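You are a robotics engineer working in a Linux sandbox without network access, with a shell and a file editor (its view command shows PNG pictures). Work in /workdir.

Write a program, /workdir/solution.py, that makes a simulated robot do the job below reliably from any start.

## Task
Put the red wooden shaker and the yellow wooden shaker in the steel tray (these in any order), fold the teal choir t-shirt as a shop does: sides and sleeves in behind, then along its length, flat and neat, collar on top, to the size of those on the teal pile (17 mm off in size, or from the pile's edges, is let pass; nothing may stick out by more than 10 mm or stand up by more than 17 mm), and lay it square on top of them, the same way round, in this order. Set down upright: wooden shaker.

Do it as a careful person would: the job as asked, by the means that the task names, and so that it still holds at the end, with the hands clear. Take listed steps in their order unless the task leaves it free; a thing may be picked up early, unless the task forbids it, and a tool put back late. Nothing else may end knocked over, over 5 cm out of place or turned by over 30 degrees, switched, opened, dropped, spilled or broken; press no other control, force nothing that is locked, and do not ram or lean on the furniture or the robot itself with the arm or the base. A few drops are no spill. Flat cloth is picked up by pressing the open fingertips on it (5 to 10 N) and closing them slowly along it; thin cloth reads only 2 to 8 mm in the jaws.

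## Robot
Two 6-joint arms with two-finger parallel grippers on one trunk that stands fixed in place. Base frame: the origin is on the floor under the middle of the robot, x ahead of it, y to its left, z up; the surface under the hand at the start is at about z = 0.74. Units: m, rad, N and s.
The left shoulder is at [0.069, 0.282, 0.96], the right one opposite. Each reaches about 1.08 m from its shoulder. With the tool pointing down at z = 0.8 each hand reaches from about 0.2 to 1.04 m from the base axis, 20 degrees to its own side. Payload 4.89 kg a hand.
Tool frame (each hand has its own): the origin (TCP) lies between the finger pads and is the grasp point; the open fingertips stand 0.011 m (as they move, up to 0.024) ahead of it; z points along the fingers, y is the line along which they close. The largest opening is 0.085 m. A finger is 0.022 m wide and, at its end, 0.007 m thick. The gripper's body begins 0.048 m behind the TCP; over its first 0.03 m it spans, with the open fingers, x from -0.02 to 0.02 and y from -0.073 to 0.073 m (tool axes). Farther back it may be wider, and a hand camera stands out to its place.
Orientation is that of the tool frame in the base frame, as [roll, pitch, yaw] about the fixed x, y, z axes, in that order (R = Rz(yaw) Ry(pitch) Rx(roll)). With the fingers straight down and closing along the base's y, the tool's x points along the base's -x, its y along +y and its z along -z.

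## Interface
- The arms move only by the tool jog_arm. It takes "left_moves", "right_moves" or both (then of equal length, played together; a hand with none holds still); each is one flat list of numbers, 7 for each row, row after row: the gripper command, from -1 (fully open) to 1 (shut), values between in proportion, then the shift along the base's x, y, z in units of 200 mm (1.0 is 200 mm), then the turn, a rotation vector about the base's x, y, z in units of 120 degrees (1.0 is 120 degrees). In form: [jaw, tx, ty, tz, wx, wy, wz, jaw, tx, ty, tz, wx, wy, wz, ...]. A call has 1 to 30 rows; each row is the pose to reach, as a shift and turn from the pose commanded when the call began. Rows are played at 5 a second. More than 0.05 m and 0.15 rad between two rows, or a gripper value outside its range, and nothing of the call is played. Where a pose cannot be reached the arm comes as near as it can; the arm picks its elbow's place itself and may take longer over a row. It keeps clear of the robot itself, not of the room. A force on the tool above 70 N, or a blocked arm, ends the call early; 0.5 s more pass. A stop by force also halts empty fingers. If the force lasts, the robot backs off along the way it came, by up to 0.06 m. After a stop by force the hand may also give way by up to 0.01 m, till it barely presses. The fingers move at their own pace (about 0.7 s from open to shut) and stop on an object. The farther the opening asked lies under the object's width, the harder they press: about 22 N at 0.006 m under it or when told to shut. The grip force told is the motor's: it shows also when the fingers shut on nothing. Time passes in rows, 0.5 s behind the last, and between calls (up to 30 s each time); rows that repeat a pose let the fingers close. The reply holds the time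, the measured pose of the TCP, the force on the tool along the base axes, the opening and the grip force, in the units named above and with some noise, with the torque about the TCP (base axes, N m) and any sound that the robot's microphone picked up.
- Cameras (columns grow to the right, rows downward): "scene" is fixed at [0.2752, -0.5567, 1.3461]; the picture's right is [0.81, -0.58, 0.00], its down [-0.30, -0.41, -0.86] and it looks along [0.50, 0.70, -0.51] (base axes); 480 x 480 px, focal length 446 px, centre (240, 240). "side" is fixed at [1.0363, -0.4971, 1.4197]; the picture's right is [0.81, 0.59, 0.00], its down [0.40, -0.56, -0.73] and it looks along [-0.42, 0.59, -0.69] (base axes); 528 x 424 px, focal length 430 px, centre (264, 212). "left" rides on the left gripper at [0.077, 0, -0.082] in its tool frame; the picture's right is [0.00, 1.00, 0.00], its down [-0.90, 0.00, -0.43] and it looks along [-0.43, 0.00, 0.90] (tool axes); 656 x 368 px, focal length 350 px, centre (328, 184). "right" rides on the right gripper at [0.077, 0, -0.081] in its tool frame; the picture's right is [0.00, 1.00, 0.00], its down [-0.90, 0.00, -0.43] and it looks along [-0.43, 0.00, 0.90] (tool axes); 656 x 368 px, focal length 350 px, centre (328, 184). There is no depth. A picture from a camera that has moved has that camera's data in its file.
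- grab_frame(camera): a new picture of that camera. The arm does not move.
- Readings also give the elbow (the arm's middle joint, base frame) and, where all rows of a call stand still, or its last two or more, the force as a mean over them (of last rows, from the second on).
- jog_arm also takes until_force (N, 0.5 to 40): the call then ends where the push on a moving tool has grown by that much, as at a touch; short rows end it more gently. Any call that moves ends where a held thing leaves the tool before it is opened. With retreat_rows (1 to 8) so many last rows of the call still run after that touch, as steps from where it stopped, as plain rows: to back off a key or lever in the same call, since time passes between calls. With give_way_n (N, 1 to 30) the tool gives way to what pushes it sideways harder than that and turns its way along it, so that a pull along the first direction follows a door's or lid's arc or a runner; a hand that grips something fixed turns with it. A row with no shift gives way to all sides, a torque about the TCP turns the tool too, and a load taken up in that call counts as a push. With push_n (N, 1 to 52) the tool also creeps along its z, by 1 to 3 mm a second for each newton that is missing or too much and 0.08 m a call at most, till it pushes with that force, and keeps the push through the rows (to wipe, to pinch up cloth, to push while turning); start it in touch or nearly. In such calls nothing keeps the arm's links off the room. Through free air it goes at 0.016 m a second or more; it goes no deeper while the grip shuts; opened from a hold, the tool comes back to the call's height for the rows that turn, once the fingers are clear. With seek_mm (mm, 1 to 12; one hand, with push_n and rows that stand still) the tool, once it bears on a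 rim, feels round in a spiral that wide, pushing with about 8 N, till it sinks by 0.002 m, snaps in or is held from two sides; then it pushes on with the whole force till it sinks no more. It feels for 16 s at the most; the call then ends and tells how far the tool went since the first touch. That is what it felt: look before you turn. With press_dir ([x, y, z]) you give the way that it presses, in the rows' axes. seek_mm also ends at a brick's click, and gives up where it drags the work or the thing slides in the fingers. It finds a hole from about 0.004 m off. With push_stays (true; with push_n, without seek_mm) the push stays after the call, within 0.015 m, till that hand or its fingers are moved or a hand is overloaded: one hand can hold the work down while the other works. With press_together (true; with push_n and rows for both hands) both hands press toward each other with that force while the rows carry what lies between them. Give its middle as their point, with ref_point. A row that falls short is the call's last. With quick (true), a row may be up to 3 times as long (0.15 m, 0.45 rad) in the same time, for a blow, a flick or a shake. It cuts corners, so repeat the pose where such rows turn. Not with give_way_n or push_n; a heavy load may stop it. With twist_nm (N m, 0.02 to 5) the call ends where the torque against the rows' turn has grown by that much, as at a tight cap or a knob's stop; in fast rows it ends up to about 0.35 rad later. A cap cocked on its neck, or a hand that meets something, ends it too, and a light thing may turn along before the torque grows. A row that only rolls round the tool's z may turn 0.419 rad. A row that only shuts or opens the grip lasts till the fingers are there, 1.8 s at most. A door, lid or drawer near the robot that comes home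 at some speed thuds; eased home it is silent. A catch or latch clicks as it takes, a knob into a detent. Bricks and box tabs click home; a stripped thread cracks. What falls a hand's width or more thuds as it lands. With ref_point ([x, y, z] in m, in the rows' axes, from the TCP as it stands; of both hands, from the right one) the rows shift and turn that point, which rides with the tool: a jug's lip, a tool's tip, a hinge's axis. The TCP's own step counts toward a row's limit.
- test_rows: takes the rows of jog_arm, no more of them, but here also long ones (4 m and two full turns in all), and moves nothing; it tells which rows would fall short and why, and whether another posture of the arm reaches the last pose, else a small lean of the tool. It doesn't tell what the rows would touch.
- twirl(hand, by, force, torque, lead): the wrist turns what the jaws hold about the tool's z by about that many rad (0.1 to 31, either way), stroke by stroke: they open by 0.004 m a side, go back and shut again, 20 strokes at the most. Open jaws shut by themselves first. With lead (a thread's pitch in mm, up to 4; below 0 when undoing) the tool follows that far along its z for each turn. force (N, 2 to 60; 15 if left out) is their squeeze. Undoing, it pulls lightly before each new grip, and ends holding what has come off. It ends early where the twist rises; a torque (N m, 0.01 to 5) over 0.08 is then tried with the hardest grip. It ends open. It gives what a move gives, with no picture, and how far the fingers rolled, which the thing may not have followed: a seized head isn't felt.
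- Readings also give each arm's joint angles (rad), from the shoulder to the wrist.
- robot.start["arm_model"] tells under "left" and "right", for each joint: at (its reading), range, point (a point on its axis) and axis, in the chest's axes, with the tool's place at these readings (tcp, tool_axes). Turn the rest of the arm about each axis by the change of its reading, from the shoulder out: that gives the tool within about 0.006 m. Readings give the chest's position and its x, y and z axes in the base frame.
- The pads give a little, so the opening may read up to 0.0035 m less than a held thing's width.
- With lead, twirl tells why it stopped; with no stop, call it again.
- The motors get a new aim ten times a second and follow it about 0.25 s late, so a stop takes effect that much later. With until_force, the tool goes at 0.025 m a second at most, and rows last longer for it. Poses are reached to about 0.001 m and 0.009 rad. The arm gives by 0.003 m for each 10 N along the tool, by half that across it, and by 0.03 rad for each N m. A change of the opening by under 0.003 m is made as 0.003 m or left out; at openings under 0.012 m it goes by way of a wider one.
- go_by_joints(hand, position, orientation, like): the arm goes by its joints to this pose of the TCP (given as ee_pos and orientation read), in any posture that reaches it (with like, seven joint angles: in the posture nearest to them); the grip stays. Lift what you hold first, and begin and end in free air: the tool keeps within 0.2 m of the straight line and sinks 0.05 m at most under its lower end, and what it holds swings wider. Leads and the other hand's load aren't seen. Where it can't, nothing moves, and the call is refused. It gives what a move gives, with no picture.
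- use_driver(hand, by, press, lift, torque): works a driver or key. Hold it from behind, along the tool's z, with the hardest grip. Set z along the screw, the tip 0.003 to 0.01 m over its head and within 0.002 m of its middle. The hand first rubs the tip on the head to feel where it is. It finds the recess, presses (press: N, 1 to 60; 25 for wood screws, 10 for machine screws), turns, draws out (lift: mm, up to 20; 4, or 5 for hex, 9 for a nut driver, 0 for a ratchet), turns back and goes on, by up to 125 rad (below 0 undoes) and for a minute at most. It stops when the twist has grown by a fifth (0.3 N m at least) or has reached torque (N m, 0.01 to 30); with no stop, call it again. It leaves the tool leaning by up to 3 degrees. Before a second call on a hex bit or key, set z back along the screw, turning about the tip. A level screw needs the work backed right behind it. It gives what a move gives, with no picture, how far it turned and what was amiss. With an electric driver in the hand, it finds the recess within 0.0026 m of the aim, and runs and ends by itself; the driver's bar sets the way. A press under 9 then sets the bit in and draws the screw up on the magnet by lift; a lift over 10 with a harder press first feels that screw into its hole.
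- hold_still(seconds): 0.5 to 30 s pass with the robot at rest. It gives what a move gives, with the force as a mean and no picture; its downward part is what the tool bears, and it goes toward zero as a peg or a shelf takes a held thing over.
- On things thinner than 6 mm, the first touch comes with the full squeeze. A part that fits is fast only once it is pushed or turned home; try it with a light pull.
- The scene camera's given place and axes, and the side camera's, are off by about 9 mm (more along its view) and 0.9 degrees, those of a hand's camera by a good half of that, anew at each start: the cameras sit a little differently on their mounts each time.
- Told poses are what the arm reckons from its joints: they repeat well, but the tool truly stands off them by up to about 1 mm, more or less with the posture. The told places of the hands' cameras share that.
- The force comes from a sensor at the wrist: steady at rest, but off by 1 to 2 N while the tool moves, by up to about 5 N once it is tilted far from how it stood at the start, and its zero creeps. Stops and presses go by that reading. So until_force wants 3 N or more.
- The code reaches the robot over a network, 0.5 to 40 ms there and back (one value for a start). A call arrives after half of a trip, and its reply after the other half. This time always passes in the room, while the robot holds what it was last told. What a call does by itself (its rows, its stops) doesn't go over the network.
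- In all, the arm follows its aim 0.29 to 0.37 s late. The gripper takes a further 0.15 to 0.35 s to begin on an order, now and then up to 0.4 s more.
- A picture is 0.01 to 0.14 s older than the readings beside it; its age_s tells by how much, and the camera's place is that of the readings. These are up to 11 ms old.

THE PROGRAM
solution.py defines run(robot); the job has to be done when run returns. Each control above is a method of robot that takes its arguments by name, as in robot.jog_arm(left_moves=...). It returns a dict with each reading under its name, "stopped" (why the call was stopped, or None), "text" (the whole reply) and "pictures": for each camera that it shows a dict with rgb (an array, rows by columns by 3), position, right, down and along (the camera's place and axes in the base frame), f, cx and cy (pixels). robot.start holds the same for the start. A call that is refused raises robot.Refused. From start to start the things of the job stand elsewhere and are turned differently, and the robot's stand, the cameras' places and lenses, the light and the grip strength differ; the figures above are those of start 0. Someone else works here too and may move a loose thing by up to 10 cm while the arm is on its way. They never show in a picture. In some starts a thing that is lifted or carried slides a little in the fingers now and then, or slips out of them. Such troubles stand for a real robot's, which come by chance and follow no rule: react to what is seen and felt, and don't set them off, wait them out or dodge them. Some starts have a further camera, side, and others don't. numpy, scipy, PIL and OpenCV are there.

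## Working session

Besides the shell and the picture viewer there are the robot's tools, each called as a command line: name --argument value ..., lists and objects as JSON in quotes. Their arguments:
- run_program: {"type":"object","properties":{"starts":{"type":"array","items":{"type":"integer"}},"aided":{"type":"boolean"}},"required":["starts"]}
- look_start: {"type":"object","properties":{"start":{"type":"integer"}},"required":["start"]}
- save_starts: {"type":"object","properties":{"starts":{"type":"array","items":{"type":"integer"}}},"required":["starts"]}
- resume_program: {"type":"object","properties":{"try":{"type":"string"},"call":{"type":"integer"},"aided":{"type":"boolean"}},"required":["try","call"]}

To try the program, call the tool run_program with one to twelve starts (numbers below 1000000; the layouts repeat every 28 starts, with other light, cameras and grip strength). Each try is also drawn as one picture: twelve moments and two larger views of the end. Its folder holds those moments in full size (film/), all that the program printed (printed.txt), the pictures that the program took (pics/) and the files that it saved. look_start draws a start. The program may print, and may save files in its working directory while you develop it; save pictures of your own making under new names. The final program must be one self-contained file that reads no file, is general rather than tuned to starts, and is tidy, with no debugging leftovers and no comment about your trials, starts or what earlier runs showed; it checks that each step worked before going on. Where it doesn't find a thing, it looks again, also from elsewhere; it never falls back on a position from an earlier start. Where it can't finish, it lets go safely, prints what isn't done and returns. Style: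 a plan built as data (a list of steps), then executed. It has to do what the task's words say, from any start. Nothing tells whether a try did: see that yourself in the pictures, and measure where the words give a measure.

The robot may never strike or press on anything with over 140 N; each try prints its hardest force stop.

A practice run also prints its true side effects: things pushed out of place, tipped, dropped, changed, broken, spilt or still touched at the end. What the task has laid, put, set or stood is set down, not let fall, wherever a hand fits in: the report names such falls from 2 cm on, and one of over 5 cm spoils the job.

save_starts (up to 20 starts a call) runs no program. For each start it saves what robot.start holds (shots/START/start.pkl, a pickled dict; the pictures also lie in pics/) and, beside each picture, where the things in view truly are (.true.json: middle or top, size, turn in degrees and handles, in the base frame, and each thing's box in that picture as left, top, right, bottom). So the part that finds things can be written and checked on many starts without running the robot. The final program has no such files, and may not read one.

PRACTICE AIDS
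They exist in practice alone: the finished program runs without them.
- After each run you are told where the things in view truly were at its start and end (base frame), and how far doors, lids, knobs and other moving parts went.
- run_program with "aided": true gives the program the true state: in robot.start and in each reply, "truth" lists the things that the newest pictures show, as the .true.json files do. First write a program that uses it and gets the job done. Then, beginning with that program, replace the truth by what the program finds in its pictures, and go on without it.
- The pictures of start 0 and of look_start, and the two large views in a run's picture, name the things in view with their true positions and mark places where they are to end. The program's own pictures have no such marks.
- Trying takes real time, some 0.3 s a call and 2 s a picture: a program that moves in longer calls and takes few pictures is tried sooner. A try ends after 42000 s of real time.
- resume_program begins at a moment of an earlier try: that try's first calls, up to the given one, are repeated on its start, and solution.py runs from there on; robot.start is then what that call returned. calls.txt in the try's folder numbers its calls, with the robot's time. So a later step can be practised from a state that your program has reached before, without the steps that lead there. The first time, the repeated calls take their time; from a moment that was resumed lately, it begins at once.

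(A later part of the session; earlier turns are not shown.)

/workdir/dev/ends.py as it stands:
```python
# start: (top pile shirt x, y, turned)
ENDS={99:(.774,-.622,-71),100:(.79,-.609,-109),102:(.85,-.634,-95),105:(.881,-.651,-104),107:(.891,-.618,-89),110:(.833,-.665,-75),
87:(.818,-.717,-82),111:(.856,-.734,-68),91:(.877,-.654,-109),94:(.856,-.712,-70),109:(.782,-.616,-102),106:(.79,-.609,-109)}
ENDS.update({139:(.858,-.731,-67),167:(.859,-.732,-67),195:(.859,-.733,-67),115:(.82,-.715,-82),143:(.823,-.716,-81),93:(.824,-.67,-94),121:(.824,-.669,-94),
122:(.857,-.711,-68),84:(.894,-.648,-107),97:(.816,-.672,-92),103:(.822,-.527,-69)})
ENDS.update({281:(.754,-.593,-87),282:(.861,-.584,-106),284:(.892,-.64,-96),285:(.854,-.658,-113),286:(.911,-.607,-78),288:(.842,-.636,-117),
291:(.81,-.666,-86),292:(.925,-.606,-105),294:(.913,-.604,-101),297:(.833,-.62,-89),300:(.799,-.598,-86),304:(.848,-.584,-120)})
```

```bash
cd /workdir && cat src/d_arms.py src/e_look.py src/g_cloth.py
```

```text
# ---------------------------------------------------------------- arms

TIPS_AHEAD = 0.024
WIDE_OPEN, SHUT = 0.085, 0.0
ARM_BASES = {'left': np.array([0.06, 0.42, 0.96]), 'right': np.array([0.06, -0.42, 0.96])}
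LONGEST_STRETCH, MOST_LEAN = 0.803, 35
UPRIGHT = np.zeros(2)
DOWN = [0, 0, -1]


@dataclass
class Aim:
    """A goal for a hand; what is left out stays as it is.

    The tip is where the shut fingers end. The lean is in degrees and points the way that the fingers do.
    """
    tip: np.ndarray = None
    yaw: float = None
    lean: np.ndarray = None
    opening: float = None

    def after(self, state):
        parts = zip((self.tip, self.yaw, self.lean, self.opening), np.split(state, [3, 4, 6]))
        return np.hstack([old if new is None else new for new, old in parts]).astype(float)


def tool(yaw, lean):
    """The tool's axes: fingers down and turned by the yaw, then leaned."""
    leaned = Rotation.from_rotvec(np.radians([lean[1], -lean[0], 0])) * Rotation.from_rotvec([0, 0, np.radians(yaw)])
    return leaned.as_matrix() @ np.diag([-1.0, 1.0, -1.0])


def outward(hand, point):
    return azimuth(np.asarray(point)[:2] - ARM_BASES[hand][:2])


def stretch(hand, tip, yaw, lean):
    """How far the wrist is from the shoulder when the hand is there."""
    side, along = (1 if hand == 'right' else -1), tool(yaw, lean)[:, 2]
    wrist = tip - (TIPS_AHEAD + 0.242) * along - ARM_BASES[hand]
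    swing = azimuth(wrist) - side * np.degrees(np.arcsin(min(1, 0.134 / norm(wrist[:2]))))
    across = at(unit(swing + 90), 0)
    link = np.cross(along, across)
    return norm(wrist - 0.1 * link / norm(link) - side * 0.134 * across)


def stance(hand, point, yaw, top=TABLE + 0.035):
    """The least lean along the yaw with which the hand reaches the point, from the table up to top."""
    for lean in range(MOST_LEAN):
        if all(stretch(hand, at(point, z), yaw, lean * unit(yaw)) <= LONGEST_STRETCH for z in (TABLE, top)):
            return lean
    return MOST_LEAN


def reaching(hand, state):
    """The TCP's position and axes for a state, with the tool leaned outward as far as the arm needs."""
    tip, yaw, lean = state[:3], state[3], state[4:6]
    way = unit(outward(hand, tip))
    if stretch(hand, tip, yaw, lean) > LONGEST_STRETCH:
        if stretch(hand, tip, yaw, lean + 45 * way) > LONGEST_STRETCH:
            raise Trouble(f'the {hand} hand cannot reach {tip.round(2)}')
        lean = lean + way * brentq(lambda more: stretch(hand, tip, yaw, lean + more * way) - LONGEST_STRETCH, 0, 45)
    axes = tool(yaw, lean)
    return tip - TIPS_AHEAD * axes[:, 2], axes


def step_between(pose, other):
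    return other[0] - pose[0], Rotation.from_matrix(other[1] @ pose[1].T).as_rotvec()


class Arms:
    """Moves the hands through aims, and takes pictures with their cameras."""

    def __init__(self, robot):
        self.robot = robot
        self.reading = robot.start
        self.openings = {hand: min(self.width(hand), WIDE_OPEN) for hand in HANDS}
        self.mounts = {hand: np.zeros(6) for hand in HANDS}

    def width(self, hand):
        return self.reading[f'{hand}_width']

    def pose(self, hand):
        return (np.array(self.reading[f'{hand}_ee_pos']),
                Rotation.from_euler('xyz', self.reading[f'{hand}_orientation']).as_matrix())

    def tip(self, hand):
        position, axes = self.pose(hand)
        return position + TIPS_AHEAD * axes[:, 2]

    def state(self, hand):
        """The hand's tip, yaw, lean and opening, as one vector."""
        tip, axes = self.tip(hand), self.pose(hand)[1]
        lean = np.degrees(np.arccos(np.clip(-axes[2, 2], -1, 1))) * unit(azimuth(axes[:, 2]))
        yaw = azimuth((tool(0, lean) @ tool(0, UPRIGHT).T).T @ -axes[:, 0])
        return np.hstack([tip, outward(hand, tip) + wrap(yaw - outward(hand, tip)), lean, self.openings[hand]])

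    def look(self, hand):
        picture = self.robot.grab_frame(camera=hand)['pictures'][hand]
        return View(picture, self.pose(hand), self.width(hand), self.mounts[hand])

    def move(self, ways, speed=0.24, **options):
        """Takes each hand through its aims, in step with the other. Tells whether a touch ended the move."""
        states = {hand: self.state(hand) for hand in ways}
        tracks = {hand: [] for hand in ways}
        for index in range(max(len(way) for way in ways.values())):
            goals = {hand: way[min(index, len(way) - 1)].after(states[hand]) for hand, way in ways.items()}
            for hand, rows in self._leg(states, goals, speed).items():
                tracks[hand] += rows
            states = goals
        calls = np.array_split(np.arange(len(rows := next(iter(tracks.values())))), -(-len(rows) // 30))
        return any(self._play({hand: [track[i] for i in call] for hand, track in tracks.items()}, options)
                   for call in calls)

    def grip(self, **openings):
        self.move({hand: [Aim(opening=opening)] for hand, opening in openings.items()})

    def shift(self, hands, offset, **options):
        return self.move({hand: [Aim(self.tip(hand) + offset)] for hand in hands}, **options)

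    @staticmethod
    def _leg(states, goals, speed):
        """The fewest rows that lead from the states to the goals within the speed and the rows' limits."""
        count = 1
        while True:
            shares = np.linspace(0, 1, count + 1)[:, None]
            path = {hand: states[hand] + shares * (goals[hand] - states[hand]) for hand in states}
            poses = {hand: [reaching(hand, state) for state in path[hand]] for hand in states}
            steps = [step_between(*pair) for line in poses.values() for pair in zip(line, line[1:])]
            excess = max(max(norm(shift) * 5 / speed, norm(turn) / 0.135) for shift, turn in steps)
            if excess < 1.001:
                return {hand: list(zip(poses[hand], path[hand][:, 6]))[1:] for hand in states}
            count = max(count + 1, int(count * excess))

    def _play(self, tracks, options):
        moves = {}
        for hand, track in tracks.items():
            rows = [(1 - 2 * opening / WIDE_OPEN, *step_between(self.pose(hand), pose)) for pose, opening in track]
            moves[f'{hand}_moves'] = [float(value) for jaw, shift, turn in rows for value in
                                      (np.clip(jaw, -1, 1), *(shift / 0.2), *(turn / np.radians(120)))]
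            self.openings[hand] = track[-1][1]
        try:
            self.reading = self.robot.jog_arm(**moves, **options)
        except self.robot.Refused as refusal:
            raise Trouble(f'a move was refused: {refusal}')
        stopped = self.reading['stopped']
        if stopped and 'until_force' in options and 'as was asked' in stopped:
            return True
        if stopped:
            raise Trouble(stopped)
        for hand, track in tracks.items():
            if norm(step_between(self.pose(hand), track[-1][0])[0][:2 if 'push_n' in options else 3]) > 0.012:
                raise Trouble(f'the {hand} hand fell short of its aim')
        return False


# ---------------------------------------------------------------- looking around

@dataclass
class Job:
    """The arms, and what is known of the scene."""
    arms: Arms
    table_edge: float = None
    shirt: Shirt = None
    shirt_side: float = None
    pile: Shirt = None
    pile_home: Frame = None
    tray: Frame = None
    shakers: dict = None
    laid: bool = False


def vantage(point, height, yaw=0.0):
    """An aim that puts the camera at that height over the table, with the point well inside its picture."""
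    tip = np.asarray(point)[:2] - (0.45 * height - 0.077) * unit(yaw)
    return Aim(at(tip, TABLE + height - 0.106), yaw, UPRIGHT, WIDE_OPEN)


def vantages(point, height, yaw=0.0):
    """A vantage of the point, then further ones around it."""
    offsets = [(0, 0, 0), (0, -0.08, -25), (0, 0.08, 25), (-0.1, 0, 0), (0.08, 0, 0), (0, -0.18, 0), (0, 0.18, 0)]
    return [vantage(np.asarray(point)[:2] + (x, y), height, yaw + turn) for x, y, turn in offsets]


def search(arms, hand, aims, find, what):
    """Looks from one aim after the other till the thing is found."""
    for aim in aims:
        try:
            arms.move({hand: [aim]})
            found = find(arms.look(hand))
        except Trouble:
            continue
        if found is not None:
            return found
    raise Trouble(f'{what} was not found')


def park(arms, hand):
    """Draws a hand up and back to its own side, out of the other's way."""
    place = np.array([0.55, 0.36, 0.98] if hand == 'left' else [0.58, -0.64, 0.98])
    if norm(arms.tip(hand) - place) > 0.02:
        arms.move({hand: [Aim(at(arms.tip(hand), max(arms.tip(hand)[2], 0.88))), Aim(place, 0, UPRIGHT)]})


def tune_camera(job, hand):
    """Finds the open shirt, and tunes the hand's camera on its outline."""
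    arms, views = job.arms, []

    def sight(view):
        views.append(view)
        return find_shirt(view, [OPEN], middle, 0.4)

    middle = job.shirt.frame.world([0.15, 0]) if job.shirt else np.array([0.76, -0.23])
    shirt = search(arms, hand, vantages(middle, 0.47 if hand == 'right' else 0.4), sight, 'the shirt')
    arms.move({hand: [vantage(shirt.frame.world([0.2, -0.02]), 0.31, -80)]})
    arms.mounts[hand], frame = calibrate([views[-1], arms.look(hand)], shirt.frame)
    job.shirt = Shirt(OPEN, frame)
    return views[-1]


def look_at_shirt(job):
    stage, middle = job.shirt.stage, job.shirt.middle
    yaw = wrap(job.shirt.frame.heading + 90, 180) if stage in (HALF_FOLDED, STRIP) else 0
    height, ahead = [(0.47, -0.05), (0.46, 0), (0.4, 0.045), (0.33, -0.015)][stage]
    park(job.arms, 'left')
    job.shirt = search(job.arms, 'right', vantages(middle + ahead * unit(yaw), height, yaw),
                       lambda view: find_shirt(view, range(max(stage - 1, 0), stage + 1), middle), 'the shirt')


def sight_pile(job):
    middle = job.pile.middle if job.pile else job.shirt.frame.world([0.22, -0.43])
    find = find_stack if job.laid else find_pile
    return search(job.arms, 'right', vantages(middle - (0.04, 0), 0.38), lambda view: find(view, middle), 'the pile')


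def look_at_pile(job):
    job.pile = sight_pile(job)


def survey(job):
    arms = job.arms
    park(arms, 'left')
    job.table_edge = find_table_edge(tune_camera(job, 'right')) or search(
        arms, 'right', vantages(job.shirt.frame.origin, 0.35), find_table_edge, "the table's edge")
    look_at_pile(job)
    job.pile_home = job.pile.frame
    park(arms, 'right')
    tune_camera(job, 'left')
    job.shirt_side = job.shirt.frame.world(SHAPES[OPEN][-1])[1]


# ---------------------------------------------------------------- handling cloth

EMPTY_JAWS = 0.0012


@dataclass
class Grip:
    """Where a hand is to press on cloth. The fingers close across the yaw and lean along it as reach demands."""
    point: np.ndarray
    yaw: float
    opening: float
    height: float = 0.0005
    lean: np.ndarray = None

    def aim(self, hand, above=0.0):
        lean = stance(hand, self.point, self.yaw) * unit(self.yaw) if self.lean is None else self.lean
        z = TABLE + self.height + 0.011 * np.sin(np.radians(norm(lean))) + above
        return Aim(at(self.point, z), self.yaw, lean, self.opening)


def approach(arms, grips, heights):
    arms.move({hand: [grip.aim(hand, above) for above in heights] for hand, grip in grips.items()})


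def pinch(arms, grips, least=0.002):
    """Presses the open fingertips on the cloth and closes them slowly along it. A good bite reads least or more."""
    approach(arms, grips, (0.08, 0.03, 0))
    arms.move({hand: [Aim(arms.tip(hand) + (-1) ** row * at(0.0003 * unit(grip.yaw), 0),
                          opening=grip.opening * max(1 - row / 4, 0)) for row in range(1, 8)]
               for hand, grip in grips.items()}, push_n=7, press_dir=DOWN)
    check_hold(arms, grips, least)


def check_hold(arms, hands, least=EMPTY_JAWS):
    for hand in hands:
        if arms.width(hand) < least:
            raise Trouble(f'the {hand} hand has no proper hold on the cloth')


def carry(arms, hands, frame, stations, upright=False, **options):
    """Moves hands as if they were fixed to the frame, which goes through stations of (frame, height)."""
    ways = {}
    for hand in hands:
        state = arms.state(hand)
        ways[hand] = [Aim(at(goal.world(frame.local(state[:2])), state[2] if z is None else z),
                          state[3] + goal.heading - frame.heading,
                          state[4:6] * (1 - upright * (index + 1) / len(stations)))
                      for index, (goal, z) in enumerate(stations)]
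    arms.move(ways, **options)


def between(frame, goal, count):
    """Frames that lead from one to the other in even steps."""
    shift, turn = goal.origin - frame.origin, goal.heading - frame.heading
    return [Frame(frame.origin + share * shift, frame.heading + share * turn)
            for share in np.arange(1, count + 1) / count]


def slide(arms, grips, start, end):
    """Slides what lies under the open fingers over the table, as if fixed to a frame that goes from start to end."""
    approach(arms, grips, (0.08, 0.012))
    for hand in grips:
        if not arms.shift([hand], up(-0.04), until_force=3):
            raise Trouble(f'the {hand} hand did not touch the shirt')
    carry(arms, grips, start, [(frame, None) for frame in between(start, end, 6)], speed=0.1, push_n=3, press_dir=DOWN)
    arms.shift(grips, up(0.06))


def brush_off(arms, way, rise):
    """Lets go of an edge that has been folded over, and brushes it out flat the way it came."""
    arms.move({hand: [Aim(arms.tip(hand) + at(0.015 * way, 0), opening=0.04)] for hand in HANDS})
    arms.move({hand: [Aim(arms.tip(hand) + at(0.03 * way, rise)), Aim(arms.tip(hand) + at(0.03 * way, 0.06))]
               for hand in HANDS}, speed=0.12)


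# ---------------------------------------------------------------- folding

HEM_PINCH, SHOULDER_PINCH = np.array([0.018, -0.1]), np.array([0.397, -0.097])
SHOULDER_BITE = 0.02
SHOULDER_LANES = {'left': -0.078, 'right': 0.078}
# The shoulders' way over the strip as (u, v, height). It swerves, so that the loose sleeve lands pointing inward.
OVER_THE_HEM = [(0.307, 0.02, 0.104), (0.21, 0.025, 0.113), (0.1, 0.017, 0.096)]


def tray_side(job):
    return job.tray.world(rectangle(TRAY_LENGTH, TRAY_WIDTH))[:, 1].min()


def hem_stance(frame):
    return stance('left', frame.world(HEM_PINCH), frame.heading)


def swing_hem(job):
    """Turns the open shirt about its right shoulder, so that the left hand reaches across its hem with ease."""
    frame = job.shirt.frame
    pivot = frame.moved(*SHOULDER_PINCH)
    goals = [pivot.moved(turn=-turn) for turn in range(5, 21)]
    goal = next((goal for goal in goals if hem_stance(goal.moved(*-SHOULDER_PINCH)) <= 12), goals[-1])
    grips = {'left': Grip(frame.world([0.035, 0.125]), frame.heading, 0.05, 0.012),
             'right': Grip(frame.world([0.375, -0.097]), frame.heading, WIDE_OPEN, 0.012)}
    slide(job.arms, grips, pivot, goal)
    job.shirt = Shirt(OPEN, goal.moved(*-SHOULDER_PINCH))


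def fold_first_side(job):
    """Lifts the shirt by its right fold line, and draws it over the table's edge so that it lands face down."""
    arms, shirt, edge = job.arms, job.shirt.frame, job.table_edge
    hem, shoulder = job.shirt.spot(*HEM_PINCH), job.shirt.spot(*SHOULDER_PINCH)
    park(arms, 'right')
    pinch(arms, {'left': Grip(hem, shirt.heading, 0.036)})
    arms.move({'left': [Aim(arms.tip('left') + up(0.005), lean=33 * unit(-75))]})
    pinch(arms, {'right': Grip(shoulder, shirt.heading, 0.036)})
    arms.shift(['right'], at(0.003 * unit(shirt.heading), 0.005))

    held = Frame((hem + shoulder) / 2, azimuth(shoulder - hem))
    lifted = Frame(held.origin + (-0.05, 0.02), held.heading - 3)
    y = tray_side(job) - 0.04 - 0.208
    hanging = Frame(np.array([edge - 0.12, y]), -90)
    rise = zip([lifted] + between(lifted, hanging, 12), np.linspace(0.81, 1.09, 13))
    carry(arms, HANDS, held, list(rise), upright=True)
    check_hold(arms, HANDS)
    wipe = [(-0.12, 0.09), (-0.04, 0.045), (0.28, 0.035), (0.35, 0.008)]
    carry(arms, HANDS, hanging, [(Frame(np.array([edge + x, y]), -90), TABLE + z) for x, z in wipe], speed=0.17)
    job.shirt = Shirt(HALF_FOLDED, Frame(np.array([edge + 0.37, y]), -90).moved(-0.208, -HALF_WIDTH))
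    arms.grip(left=0.03, right=0.03)
    arms.shift(HANDS, up(0.06))


def fold_second_side(job):
    """Turns the other side over by the hem's corner and the sleeve's tip."""
    arms, shirt = job.arms, job.shirt
    frame = shirt.frame
    shoulder, hem = frame.world(shirt.outline.side(frame, (0.37, HALF_WIDTH), (0.04, HALF_WIDTH)))
    crease = Frame(hem, azimuth(shoulder - hem)).moved(0, -FOLDED_WIDTH - 0.003)
    across = unit(crease.heading + 90)
    grips = {'left': Grip(shirt.spot(0.02, -0.15), frame.heading, 0.036),
             'right': Grip(shirt.spot(0.336, -0.234), frame.heading, 0.04)}
    pinch(arms, grips)
    ways = {}
    for hand, slack in zip(HANDS, (0.012, 0.02)):
        radius = -crease.local(grips[hand].point)[1] - slack
        ways[hand] = [Aim(at(grips[hand].point + radius * (1 - np.cos(angle)) * across,
                             TABLE + 0.008 + 0.007 * angle / np.pi + 0.75 * radius * np.sin(angle)))
                      for angle in np.linspace(0, np.pi, 7)[1:]]
    arms.move(ways, speed=0.15)
    job.shirt = Shirt(STRIP, frame)
    brush_off(arms, across, 0.002)


def slanted(job):
    """Where the strip has to lie for both hands to reach its shoulders."""
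    return Frame(np.array([job.table_edge + 0.385, tray_side(job) - 0.11]), -135)


def turn_strip(job):
    frame, goal = job.shirt.frame, slanted(job)
    lean = stance('left', goal.world([0.06, -0.05]), outward('left', goal.origin)) * unit(outward('left', goal.origin))
    grips = {'left': Grip(frame.world([0.06, -0.05]), frame.heading + 75, 0.02, 0.012, lean),
             'right': Grip(frame.world([0.35, 0]), frame.heading + 180, WIDE_OPEN, 0.012)}
    slide(job.arms, grips, frame.moved(0.22), goal.moved(0.22))
    job.shirt = Shirt(STRIP, goal)


def fold_length(job):
    """Takes both shoulders, draws the strip back within reach, and turns its collar end over onto the hem."""
    arms, shirt = job.arms, job.shirt
    frame, yaw = shirt.frame, shirt.frame.heading + 90
    bites = {hand: shirt.outline.reach(frame, v, 0.427) - SHOULDER_BITE for hand, v in SHOULDER_LANES.items()}
    grips = {hand: Grip(frame.world([bites[hand], v]), yaw, 0.042, 0.002) for hand, v in SHOULDER_LANES.items()}
    grips['left'].lean = max(stance('left', grips['left'].point, yaw), 22) * unit(yaw)
    pinch(arms, grips)
    arms.move({hand: [Aim(arms.tip(hand) + at(np.sign(v) * 0.004 * unit(yaw), 0.015))]
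               for hand, v in SHOULDER_LANES.items()})

    start = np.mean(list(bites.values()))
    draws = np.arange(0.03, 0.3, 0.01)
    draw = next((u for u in draws if stance('right', frame.world([u, 0.078]), yaw, 0.8) <= 5), draws[-1])
    arc = [(frame.moved(draw + u, v), TABLE + z)
           for u, v, z in [(start, 0, 0.025), (start - 0.03, 0, 0.068)] + OVER_THE_HEM]
    carry(arms, HANDS, frame.moved(start), arc, speed=0.15)
    check_hold(arms, HANDS)
    hem = find_hem(arms, frame.moved(draw))
    landing = [(hem.moved(0.03, -0.001), TABLE + 0.056), (hem.moved(-0.004, -0.003), TABLE + 0.02)]
    carry(arms, HANDS, arc[-1][0], landing, speed=0.12)
    job.shirt = Shirt(PACKET, hem.moved(0.18, 0, 180))
    brush_off(arms, -unit(hem.heading), 0.009)


def find_hem(arms, frame):
    """The strip's frame, set on its hem as each hand sees its own corner from above."""
    left, right = (arms.look(hand).outline(TABLE + 0.004, TABLE + 0.007).around(frame.world([-0.03, v]), 0.12)
                   for hand, v in zip(HANDS, (-0.06, 0.06)))
    return (left + right).fit(SHAPES[STRIP], frame.moved(0.012), gates=(0.12, 0.08, 0.05, 0.03, 0.02, 0.012))


# ---------------------------------------------------------------- onto the pile

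PILE_GAP = 0.055


def dock(job):
    """Where the pile has to stand for both hands to reach it, with room for the packet beyond its collar."""
    return Frame(np.array([job.table_edge + 0.1, min(tray_side(job) - 0.305, -0.2)]), 28).moved(-FOLDED_LENGTH / 2)


def beyond(pile):
    return pile.moved(FOLDED_LENGTH + PILE_GAP)


def slide_packet(job, goal):
    start, end = job.shirt.frame.moved(0.1), goal.moved(0.1)
    yaw = outward('right', end.origin) + start.heading - end.heading
    slide(job.arms, {'right': Grip(start.origin, yaw, WIDE_OPEN, 0.02, UPRIGHT)}, start, end)
    job.shirt = Shirt(PACKET, goal)


def sideways_curve(start, end, side):
    """Frames that lead from one to the other and always move straight to their left (side 1) or right (-1)."""
    pace = 1.1 * side * norm(end.origin - start.origin)
    curve = CubicHermiteSpline([0, 1], [start.origin, end.origin], pace * np.array([start.axes[1], end.axes[1]]))
    return [Frame(curve(share), azimuth(side * curve(share, 1)) - 90) for share in np.linspace(0, 1, 17)]


def push_pile(job, goal):
    """Shoves the pile to the goal, with the open fingers low against its side."""
    arms = job.arms
    start, end = job.pile.frame.moved(FOLDED_LENGTH / 2), goal.moved(FOLDED_LENGTH / 2)
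    ahead, aside = start.local(end.origin)
    if abs(ahead) > 2 * abs(aside):
        raise Trouble('the pile cannot be pushed there from its side')
    side = np.sign(aside)
    lever = np.clip(0.0004 * side * (end.heading - start.heading), 0, 0.02)
    lean = 15 if side < 0 else -stance('right', start.world([lever, -0.125]), start.heading - 90)

    def aim(frame, gap=0.0, above=0.0):
        yaw = frame.heading + 90 * side
        z = TABLE - 0.008 + 0.011 * abs(np.sin(np.radians(lean))) + above
        return Aim(at(frame.world([lever, -side * (HALF_WIDTH + 0.009 + gap)]), z), yaw, lean * unit(yaw), WIDE_OPEN)

    arms.move({'right': [aim(start, 0.022, 0.14), aim(start, 0.022, 0.08)]})
    arms.move({'right': [aim(start, 0.022)] + [aim(frame) for frame in sideways_curve(start, end, side)]}, speed=0.12)
    job.pile = Shirt(PACKET, goal)
    arms.move({'right': [aim(end, 0.025), aim(end, 0.025, 0.12)]})


def lay_on_pile(job):
    """Takes the packet by both corners of its fold and draws it up onto the pile."""
    arms, packet, pile = job.arms, job.shirt.frame, job.pile.frame.moved(0, -0.004)
    ahead, yaw = unit(packet.heading), packet.heading - 90
    lanes = {'left': 0.07, 'right': -0.07}
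    aside = {'left': 18 * unit(yaw), 'right': UPRIGHT}
    pinch(arms, {hand: Grip(packet.world([0.018, v]), yaw, 0.05, 0.002, 12 * ahead + aside[hand])
                 for hand, v in lanes.items()}, least=0.005)
    way = [(packet.moved(0.018), 0.03, 12), (packet.moved(-0.002), 0.105, 15), (pile.moved(0.23), 0.14, 15),
           (pile.moved(0.13), 0.14, 20), (pile.moved(0.07), 0.123, 30),
           (pile.moved(0.026), PILE_TOP - TABLE + 0.016, 40)]
    arms.move({hand: [Aim(at(frame.world([0, v + np.sign(v) * 0.002]), TABLE + z), frame.heading - 90,
                          lean * ahead + aside[hand])
                      for frame, z, lean in way] for hand, v in lanes.items()}, speed=0.12)
    check_hold(arms, HANDS)
    arms.grip(left=0.03, right=0.03)
    arms.move({hand: [Aim(arms.tip(hand) + at(-0.04 * ahead, 0.008)), Aim(arms.tip(hand) + at(-0.05 * ahead, 0.07))]
               for hand in HANDS}, speed=0.12)


def look_for_packet(job):
    """Looks whether the packet still lies beyond the pile, and finds it there or on top."""
    arms, place = job.arms, Shirt(PACKET, beyond(job.pile.frame)).middle
    park(arms, 'left')
    arms.move({'right': [vantage(place, 0.33)]})
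    view = arms.look('right')
    job.laid = view.sample(view.teal, grid(place, 0.07, 0.01, TABLE)).mean() < 0.1
    if job.laid:
        job.shirt = sight_pile(job)
    else:
        look_at_shirt(job)
```

run_program --starts '[419,423,429,412,416,411,422,425,433,437,441,446]'

```text
start 419: the program ran to its end; ended at 336 s after 189 calls; force stops 0; side effects: none; picture: runs/040_start419/film.png
truly, at the start (base frame, m): wooden shaker middle [0.661, -0.054, 0.77], turned -77.0 degrees; choir tray top [0.885, 0.08, 0.744], turned -124.0 degrees; wooden shaker middle [0.731, -0.029, 0.77], turned -61.0 degrees; teal choir t-shirt middle [0.841, -0.316, 0.742], its own corners (two of the hem, then the upper outer ends) [[0.602, -0.16, 0.742], [0.618, -0.493, 0.742], [0.968, -0.562, 0.743], [0.944, -0.058, 0.743]], the middle of its top edge [1.044, -0.306, 0.742], 100% lying open; steel tray middle [0.885, 0.08, 0.755], turned -124.0 degrees
truly, at the end (base frame, m): wooden shaker middle [0.848, 0.073, 0.774], turned -74.0 degrees; choir tray top [0.885, 0.08, 0.744], turned -124.0 degrees; wooden shaker middle [0.916, 0.087, 0.774], turned -91.0 degrees; teal choir t-shirt middle [0.847, -0.736, 0.793], its own corners (two of the hem, then the upper outer ends) [[0.912, -0.667, 0.791], [0.934, -0.733, 0.788], [0.866, -0.669, 0.796], [0.901, -0.761, 0.789]], the middle of its top edge [0.954, -0.692, 0.783], 29% lying open; steel tray middle [0.885, 0.08, 0.755], turned -124.0 degrees; folded teal t-shirt middle [0.858, -0.732, 0.771], turned -67.0 degrees; folded teal t-shirt middle [0.86, -0.741, 0.75], turned -67.0 degrees
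The job is done.

start 423: the program ran to its end; ended at 340 s after 169 calls; force stops 0; side effects: none; picture: runs/040_start423/film.png
truly, at the start (base frame, m): wooden shaker middle [0.714, 0.067, 0.77], turned -5.0 degrees; choir tray top [0.864, 0.08, 0.744], turned -91.0 degrees; wooden shaker middle [0.781, 0.203, 0.77], turned -81.0 degrees; teal choir t-shirt middle [0.891, -0.274, 0.742], its own corners (two of the hem, then the upper outer ends) [[0.662, -0.104, 0.742], [0.657, -0.437, 0.742], [1.002, -0.528, 0.743], [1.009, -0.023, 0.743]], the middle of its top edge [1.094, -0.277, 0.742], 100% lying open
truly, at the end (base frame, m): wooden shaker middle [0.836, 0.055, 0.774], turned 23.0 degrees; choir tray top [0.864, 0.08, 0.744], turned -91.0 degrees; wooden shaker middle [0.887, 0.105, 0.774], turned -65.0 degrees; teal choir t-shirt middle [0.807, -0.714, 0.794], its own corners (two of the hem, then the upper outer ends) [[0.888, -0.678, 0.792], [0.888, -0.726, 0.794], [0.845, -0.657, 0.803], [0.795, -0.666, 0.79]], the middle of its top edge [0.918, -0.695, 0.783], 27% lying open; steel tray middle [0.864, 0.08, 0.755], turned -91.0 degrees; folded teal t-shirt middle [0.818, -0.714, 0.771], turned -82.0 degrees; folded teal t-shirt middle [0.819, -0.711, 0.75], turned -83.0 degrees
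The job is done.

start 429: the program ran to its end; ended at 316 s after 166 calls; force stops 0; side effects: none; picture: runs/040_start429/film.png
truly, at the start (base frame, m): wooden shaker middle [0.69, -0.027, 0.77], turned -94.0 degrees; choir tray top [0.863, 0.051, 0.744], turned -92.0 degrees; wooden shaker middle [0.708, 0.158, 0.77], turned -67.0 degrees; teal choir t-shirt middle [0.902, -0.267, 0.742], its own corners (two of the hem, then the upper outer ends) [[0.67, -0.102, 0.742], [0.671, -0.435, 0.742], [1.018, -0.519, 0.743], [1.016, -0.014, 0.743]], the middle of its top edge [1.105, -0.266, 0.742], 100% lying open; steel tray middle [0.863, 0.051, 0.755], turned -92.0 degrees
truly, at the end (base frame, m): wooden shaker middle [0.885, 0.024, 0.774], turned -61.0 degrees; choir tray top [0.863, 0.051, 0.744], turned -92.0 degrees; wooden shaker middle [0.836, 0.076, 0.774], turned -47.0 degrees; teal choir t-shirt middle [0.814, -0.668, 0.792], its own corners (two of the hem, then the upper outer ends) [[0.907, -0.636, 0.792], [0.898, -0.709, 0.788], [0.857, -0.617, 0.796], [0.854, -0.711, 0.789]], the middle of its top edge [0.925, -0.672, 0.783], 29% lying open; steel tray middle [0.863, 0.051, 0.755], turned -92.0 degrees; folded teal t-shirt middle [0.829, -0.672, 0.771], turned -94.0 degrees; folded teal t-shirt middle [0.826, -0.678, 0.75], turned -95.0 degrees
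The job is done.

start 412: the program ran to its end; ended at 294 s after 151 calls; force stops 0; side effects: none; picture: runs/040_start412/film.png
truly, at the start (base frame, m): wooden shaker middle [0.683, 0.073, 0.77], turned -89.0 degrees; choir tray top [0.904, 0.152, 0.744], turned -84.0 degrees; wooden shaker middle [0.753, 0.17, 0.77], turned -122.0 degrees; teal choir t-shirt middle [0.89, -0.168, 0.742], its own corners (two of the hem, then the upper outer ends) [[0.668, 0.011, 0.742], [0.65, -0.321, 0.742], [0.991, -0.426, 0.743], [1.018, 0.078, 0.743]], the middle of its top edge [1.093, -0.179, 0.742], 100% lying open; folded teal t-shirt middle [0.806, -0.606, 0.771], turned -84.0 degrees; folded teal t-shirt middle [0.806, -0.599, 0.75], turned -87.0 degrees
truly, at the end (base frame, m): wooden shaker middle [0.881, 0.122, 0.774], turned -54.0 degrees; choir tray top [0.904, 0.152, 0.744], turned -84.0 degrees; wooden shaker middle [0.925, 0.177, 0.774], turned -97.0 degrees; teal choir t-shirt middle [0.79, -0.599, 0.792], its own corners (two of the hem, then the upper outer ends) [[0.878, -0.567, 0.793], [0.876, -0.626, 0.788], [0.823, -0.538, 0.795], [0.836, -0.641, 0.79]], the middle of its top edge [0.897, -0.581, 0.783], 28% lying open; steel tray middle [0.904, 0.152, 0.755], turned -84.0 degrees; folded teal t-shirt middle [0.801, -0.599, 0.771], turned -87.0 degrees; folded teal t-shirt middle [0.801, -0.599, 0.75], turned -88.0 degrees
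The job is done.

start 416: the program ran to its end; ended at 296 s after 163 calls; force stops 0; side effects: none; picture: runs/040_start416/film.png
truly, at the start (base frame, m): wooden shaker middle [0.708, 0.084, 0.77], turned -61.0 degrees; choir tray top [0.861, 0.19, 0.744], turned -90.0 degrees; wooden shaker middle [0.699, 0.211, 0.77], turned 176.0 degrees; teal choir t-shirt middle [0.891, -0.183, 0.742], its own corners (two of the hem, then the upper outer ends) [[0.658, -0.018, 0.742], [0.661, -0.351, 0.742], [1.007, -0.435, 0.743], [1.004, 0.07, 0.743]], the middle of its top edge [1.094, -0.182, 0.742], 100% lying open; steel tray middle [0.861, 0.19, 0.755], turned -90.0 degrees
truly, at the end (base frame, m): wooden shaker middle [0.835, 0.162, 0.774], turned -33.0 degrees; choir tray top [0.861, 0.19, 0.744], turned -90.0 degrees; wooden shaker middle [0.886, 0.213, 0.774], turned -165.0 degrees; teal choir t-shirt middle [0.831, -0.575, 0.793], its own corners (two of the hem, then the upper outer ends) [[0.92, -0.603, 0.792], [0.892, -0.641, 0.789], [0.893, -0.553, 0.797], [0.86, -0.589, 0.786]], the middle of its top edge [0.926, -0.631, 0.783], 28% lying open; steel tray middle [0.861, 0.19, 0.755], turned -90.0 degrees; folded teal t-shirt middle [0.846, -0.583, 0.771], turned -119.0 degrees; folded teal t-shirt middle [0.84, -0.58, 0.75], turned -122.0 degrees
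The job is done.

start 411: the program ran to its end; ended at 290 s after 151 calls; force stops 0; side effects: none; picture: runs/040_start411/film.png
truly, at the start (base frame, m): wooden shaker middle [0.715, 0.174, 0.77], turned 158.0 degrees; choir tray top [0.872, 0.274, 0.744], turned -96.0 degrees; wooden shaker middle [0.677, 0.312, 0.77], turned -76.0 degrees; teal choir t-shirt middle [0.866, -0.13, 0.742], its own corners (two of the hem, then the upper outer ends) [[0.635, 0.036, 0.742], [0.634, -0.297, 0.742], [0.981, -0.383, 0.743], [0.981, 0.122, 0.743]], the middle of its top edge [1.069, -0.13, 0.742], 100% lying open; folded teal t-shirt middle [0.827, -0.534, 0.771], turned -68.0 degrees; folded teal t-shirt middle [0.824, -0.531, 0.75], turned -71.0 degrees
truly, at the end (base frame, m): wooden shaker middle [0.894, 0.246, 0.774], turned 172.0 degrees; choir tray top [0.872, 0.274, 0.744], turned -96.0 degrees; wooden shaker middle [0.849, 0.301, 0.774], turned -73.0 degrees; teal choir t-shirt middle [0.809, -0.531, 0.793], its own corners (two of the hem, then the upper outer ends) [[0.877, -0.476, 0.79], [0.892, -0.526, 0.794], [0.832, -0.463, 0.796], [0.875, -0.544, 0.793]], the middle of its top edge [0.915, -0.502, 0.784], 28% lying open; steel tray middle [0.872, 0.274, 0.755], turned -96.0 degrees; folded teal t-shirt middle [0.821, -0.529, 0.771], turned -71.0 degrees; folded teal t-shirt middle [0.821, -0.531, 0.75], turned -72.0 degrees
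The job is done.

start 422: the program ran to its end; ended at 296 s after 159 calls; force stops 0; side effects: none; picture: runs/040_start422/film.png
truly, at the start (base frame, m): wooden shaker middle [0.769, 0.044, 0.77], turned -81.0 degrees; choir tray top [0.887, 0.21, 0.744], turned -104.0 degrees; wooden shaker middle [0.659, 0.119, 0.77], turned -115.0 degrees; teal choir t-shirt middle [0.866, -0.154, 0.742], its own corners (two of the hem, then the upper outer ends) [[0.64, 0.02, 0.742], [0.629, -0.313, 0.742], [0.973, -0.409, 0.743], [0.989, 0.095, 0.743]], the middle of its top edge [1.069, -0.16, 0.742], 100% lying open; steel tray middle [0.887, 0.21, 0.755], turned -104.0 degrees
truly, at the end (base frame, m): wooden shaker middle [0.917, 0.229, 0.774], turned -66.0 degrees; choir tray top [0.887, 0.21, 0.744], turned -104.0 degrees; wooden shaker middle [0.856, 0.192, 0.774], turned -102.0 degrees; teal choir t-shirt middle [0.848, -0.579, 0.793], its own corners (two of the hem, then the upper outer ends) [[0.917, -0.573, 0.795], [0.902, -0.628, 0.789], [0.908, -0.543, 0.798], [0.884, -0.636, 0.791]], the middle of its top edge [0.963, -0.612, 0.783], 29% lying open; steel tray middle [0.887, 0.21, 0.755], turned -104.0 degrees; folded teal t-shirt middle [0.859, -0.579, 0.771], turned -107.0 degrees; folded teal t-shirt middle [0.856, -0.582, 0.75], turned -109.0 degrees
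The job is done.

start 425: the program ran to its end; ended at 310 s after 175 calls; force stops 0; side effects: none; picture: runs/040_start425/film.png
truly, at the start (base frame, m): wooden shaker middle [0.672, -0.021, 0.77], turned -70.0 degrees; choir tray top [0.869, 0.104, 0.744], turned -84.0 degrees; wooden shaker middle [0.656, 0.197, 0.77], turned -129.0 degrees; teal choir t-shirt middle [0.866, -0.213, 0.742], its own corners (two of the hem, then the upper outer ends) [[0.634, -0.048, 0.742], [0.635, -0.38, 0.742], [0.982, -0.465, 0.743], [0.98, 0.039, 0.743]], the middle of its top edge [1.069, -0.213, 0.742], 100% lying open; steel tray middle [0.869, 0.104, 0.755], turned -84.0 degrees
truly, at the end (base frame, m): wooden shaker middle [0.846, 0.075, 0.774], turned -28.0 degrees; choir tray top [0.869, 0.104, 0.744], turned -84.0 degrees; wooden shaker middle [0.891, 0.13, 0.774], turned -160.0 degrees; teal choir t-shirt middle [0.85, -0.655, 0.794], its own corners (two of the hem, then the upper outer ends) [[0.94, -0.661, 0.791], [0.911, -0.713, 0.794], [0.911, -0.628, 0.804], [0.853, -0.628, 0.79]], the middle of its top edge [0.952, -0.698, 0.783], 28% lying open; steel tray middle [0.869, 0.104, 0.755], turned -84.0 degrees; folded teal t-shirt middle [0.861, -0.662, 0.771], turned -113.0 degrees; folded teal t-shirt middle [0.856, -0.66, 0.75], turned -115.0 degrees
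put the shakers in the tray: stopped in row 7 (left hand): the held thing left the tool; the commanded pose is now the measured one
The job is done.

start 433: the program ran to its end; ended at 292 s after 153 calls; force stops 0; side effects: none; picture: runs/040_start433/film.png
truly, at the start (base frame, m): wooden shaker middle [0.703, 0.01, 0.77], turned -113.0 degrees; choir tray top [0.832, 0.058, 0.744], turned -87.0 degrees; wooden shaker middle [0.667, 0.134, 0.77], turned -25.0 degrees; teal choir t-shirt middle [0.836, -0.254, 0.742], its own corners (two of the hem, then the upper outer ends) [[0.61, -0.08, 0.742], [0.599, -0.413, 0.742], [0.942, -0.51, 0.743], [0.959, -0.006, 0.743]], the middle of its top edge [1.039, -0.261, 0.742], 100% lying open; steel tray middle [0.832, 0.058, 0.755], turned -87.0 degrees
truly, at the end (base frame, m): wooden shaker middle [0.856, 0.038, 0.774], turned -77.0 degrees; choir tray top [0.832, 0.058, 0.744], turned -87.0 degrees; wooden shaker middle [0.804, 0.086, 0.774], turned 3.0 degrees; teal choir t-shirt middle [0.802, -0.668, 0.793], its own corners (two of the hem, then the upper outer ends) [[0.895, -0.643, 0.792], [0.889, -0.695, 0.789], [0.842, -0.61, 0.797], [0.835, -0.702, 0.789]], the middle of its top edge [0.913, -0.67, 0.783], 28% lying open; steel tray middle [0.832, 0.058, 0.755], turned -87.0 degrees; folded teal t-shirt middle [0.817, -0.672, 0.771], turned -91.0 degrees; folded teal t-shirt middle [0.815, -0.675, 0.75], turned -92.0 degrees
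The job is done.

start 437: the program ran to its end; ended at 290 s after 159 calls; force stops 0; side effects: none; picture: runs/040_start437/film.png
truly, at the start (base frame, m): wooden shaker middle [0.719, 0.034, 0.77], turned -89.0 degrees; choir tray top [0.93, 0.159, 0.744], turned -69.0 degrees; wooden shaker middle [0.668, 0.154, 0.77], turned -87.0 degrees; teal choir t-shirt middle [0.841, -0.215, 0.742], its own corners (two of the hem, then the upper outer ends) [[0.604, -0.057, 0.742], [0.615, -0.389, 0.742], [0.964, -0.463, 0.743], [0.947, 0.041, 0.743]], the middle of its top edge [1.044, -0.208, 0.742], 100% lying open
truly, at the end (base frame, m): wooden shaker middle [0.963, 0.15, 0.774], turned -37.0 degrees; choir tray top [0.93, 0.159, 0.744], turned -69.0 degrees; wooden shaker middle [0.895, 0.177, 0.774], turned -44.0 degrees; teal choir t-shirt middle [0.815, -0.621, 0.793], its own corners (two of the hem, then the upper outer ends) [[0.9, -0.581, 0.792], [0.898, -0.658, 0.787], [0.856, -0.563, 0.798], [0.848, -0.659, 0.788]], the middle of its top edge [0.93, -0.612, 0.783], 27% lying open; steel tray middle [0.93, 0.159, 0.755], turned -69.0 degrees; folded teal t-shirt middle [0.829, -0.622, 0.771], turned -89.0 degrees; folded teal t-shirt middle [0.83, -0.623, 0.75], turned -89.0 degrees
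The job is done.

start 441: the program ran to its end; ended at 292 s after 159 calls; force stops 0; side effects: none; picture: runs/040_start441/film.png
truly, at the start (base frame, m): wooden shaker middle [0.739, 0.024, 0.77], turned 83.0 degrees; choir tray top [0.915, 0.16, 0.744], turned -105.0 degrees; wooden shaker middle [0.658, 0.173, 0.77], turned 102.0 degrees; teal choir t-shirt middle [0.848, -0.223, 0.742], its own corners (two of the hem, then the upper outer ends) [[0.612, -0.063, 0.742], [0.621, -0.396, 0.742], [0.97, -0.472, 0.743], [0.956, 0.032, 0.743]], the middle of its top edge [1.051, -0.218, 0.742], 100% lying open
truly, at the end (base frame, m): wooden shaker middle [0.944, 0.178, 0.774], turned 99.0 degrees; choir tray top [0.915, 0.16, 0.744], turned -105.0 degrees; wooden shaker middle [0.883, 0.141, 0.774], turned 111.0 degrees; teal choir t-shirt middle [0.872, -0.648, 0.793], its own corners (two of the hem, then the upper outer ends) [[0.96, -0.642, 0.792], [0.94, -0.704, 0.787], [0.924, -0.612, 0.801], [0.887, -0.607, 0.79]], the middle of its top edge [0.983, -0.674, 0.783], 29% lying open; steel tray middle [0.915, 0.16, 0.755], turned -105.0 degrees; folded teal t-shirt middle [0.882, -0.652, 0.771], turned -105.0 degrees; folded teal t-shirt middle [0.879, -0.657, 0.75], turned -107.0 degrees
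The job is done.

start 446: the program ran to its end; ended at 291 s after 153 calls; force stops 0; side effects: none; picture: runs/040_start446/film.png
truly, at the start (base frame, m): wooden shaker middle [0.73, 0.009, 0.77], turned 102.0 degrees; choir tray top [0.942, 0.155, 0.744], turned -120.0 degrees; wooden shaker middle [0.675, 0.118, 0.77], turned -98.0 degrees; teal choir t-shirt middle [0.839, -0.222, 0.742], its own corners (two of the hem, then the upper outer ends) [[0.608, -0.055, 0.742], [0.607, -0.388, 0.742], [0.953, -0.475, 0.743], [0.954, 0.03, 0.743]], the middle of its top edge [1.042, -0.223, 0.742], 100% lying open
truly, at the end (base frame, m): wooden shaker middle [0.977, 0.164, 0.774], turned 105.0 degrees; choir tray top [0.942, 0.155, 0.744], turned -120.0 degrees; wooden shaker middle [0.907, 0.146, 0.774], turned -103.0 degrees; teal choir t-shirt middle [0.821, -0.667, 0.794], its own corners (two of the hem, then the upper outer ends) [[0.882, -0.625, 0.797], [0.905, -0.665, 0.791], [0.848, -0.604, 0.798], [0.861, -0.684, 0.792]], the middle of its top edge [0.926, -0.635, 0.783], 27% lying open; steel tray middle [0.942, 0.155, 0.755], turned -120.0 degrees; folded teal t-shirt middle [0.835, -0.666, 0.771], turned -75.0 degrees; folded teal t-shirt middle [0.836, -0.664, 0.75], turned -76.0 degrees
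The job is done.
```

```bash
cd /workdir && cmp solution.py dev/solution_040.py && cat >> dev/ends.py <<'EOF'
ENDS.update({419:(0.858,-0.732,-67),423:(0.818,-0.714,-82),429:(0.829,-0.672,-94),412:(0.801,-0.599,-87),416:(0.846,-0.583,-119),411:(0.821,-0.529,-71),422:(0.859,-0.579,-107),425:(0.861,-0.662,-113),433:(0.817,-0.672,-91),437:(0.829,-0.622,-89),441:(0.882,-0.652,-105),446:(0.835,-0.666,-75)})
EOF
cat dev/fu.py; python dev/fu.py 040 4
```

```text
# final stacks of unaided runs: fu.py RUN cols [starts]
exec(open('/workdir/dev/un.py').read()); exec(open('/workdir/dev/ends.py').read())
run=sys.argv[1]; cols=int(sys.argv[2]); N=1600//cols; only=sys.argv[3].split(',') if len(sys.argv)>3 else None; ims=[]
for d in dirs(run,only):
    s=int(d.split('start')[-1]); v=viewof(pics(d,'right')[-1],mounts_of(d)['right'])
    x,y,t=ENDS[s]; F=Frame(np.array([x,y]),t+90)
    z=.797; h=.15; res=2*h/N; V,U=np.meshgrid(h-res*np.arange(N),h-res*np.arange(N)); W=F.world(np.stack([U,V],-1))
    im=cv2.remap(v.picture['rgb'],v.pixels(np.dstack([W,np.full((N,N),z)])).astype('f4'),None,cv2.INTER_CUBIC)[...,::-1].copy()
    im=cv2.convertScaleAbs(im,alpha=125/np.median(im[...,1][im[...,1]>0]))
    cv2.polylines(im,[((h-rectangle(0.229,0.189)[:,::-1])/res).astype(np.int32)],True,(255,255,255),1)
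    cv2.putText(im,f"{s}",(4,14),0,0.5,(0,255,255)); ims.append(im)
sheet(ims,cols)
```

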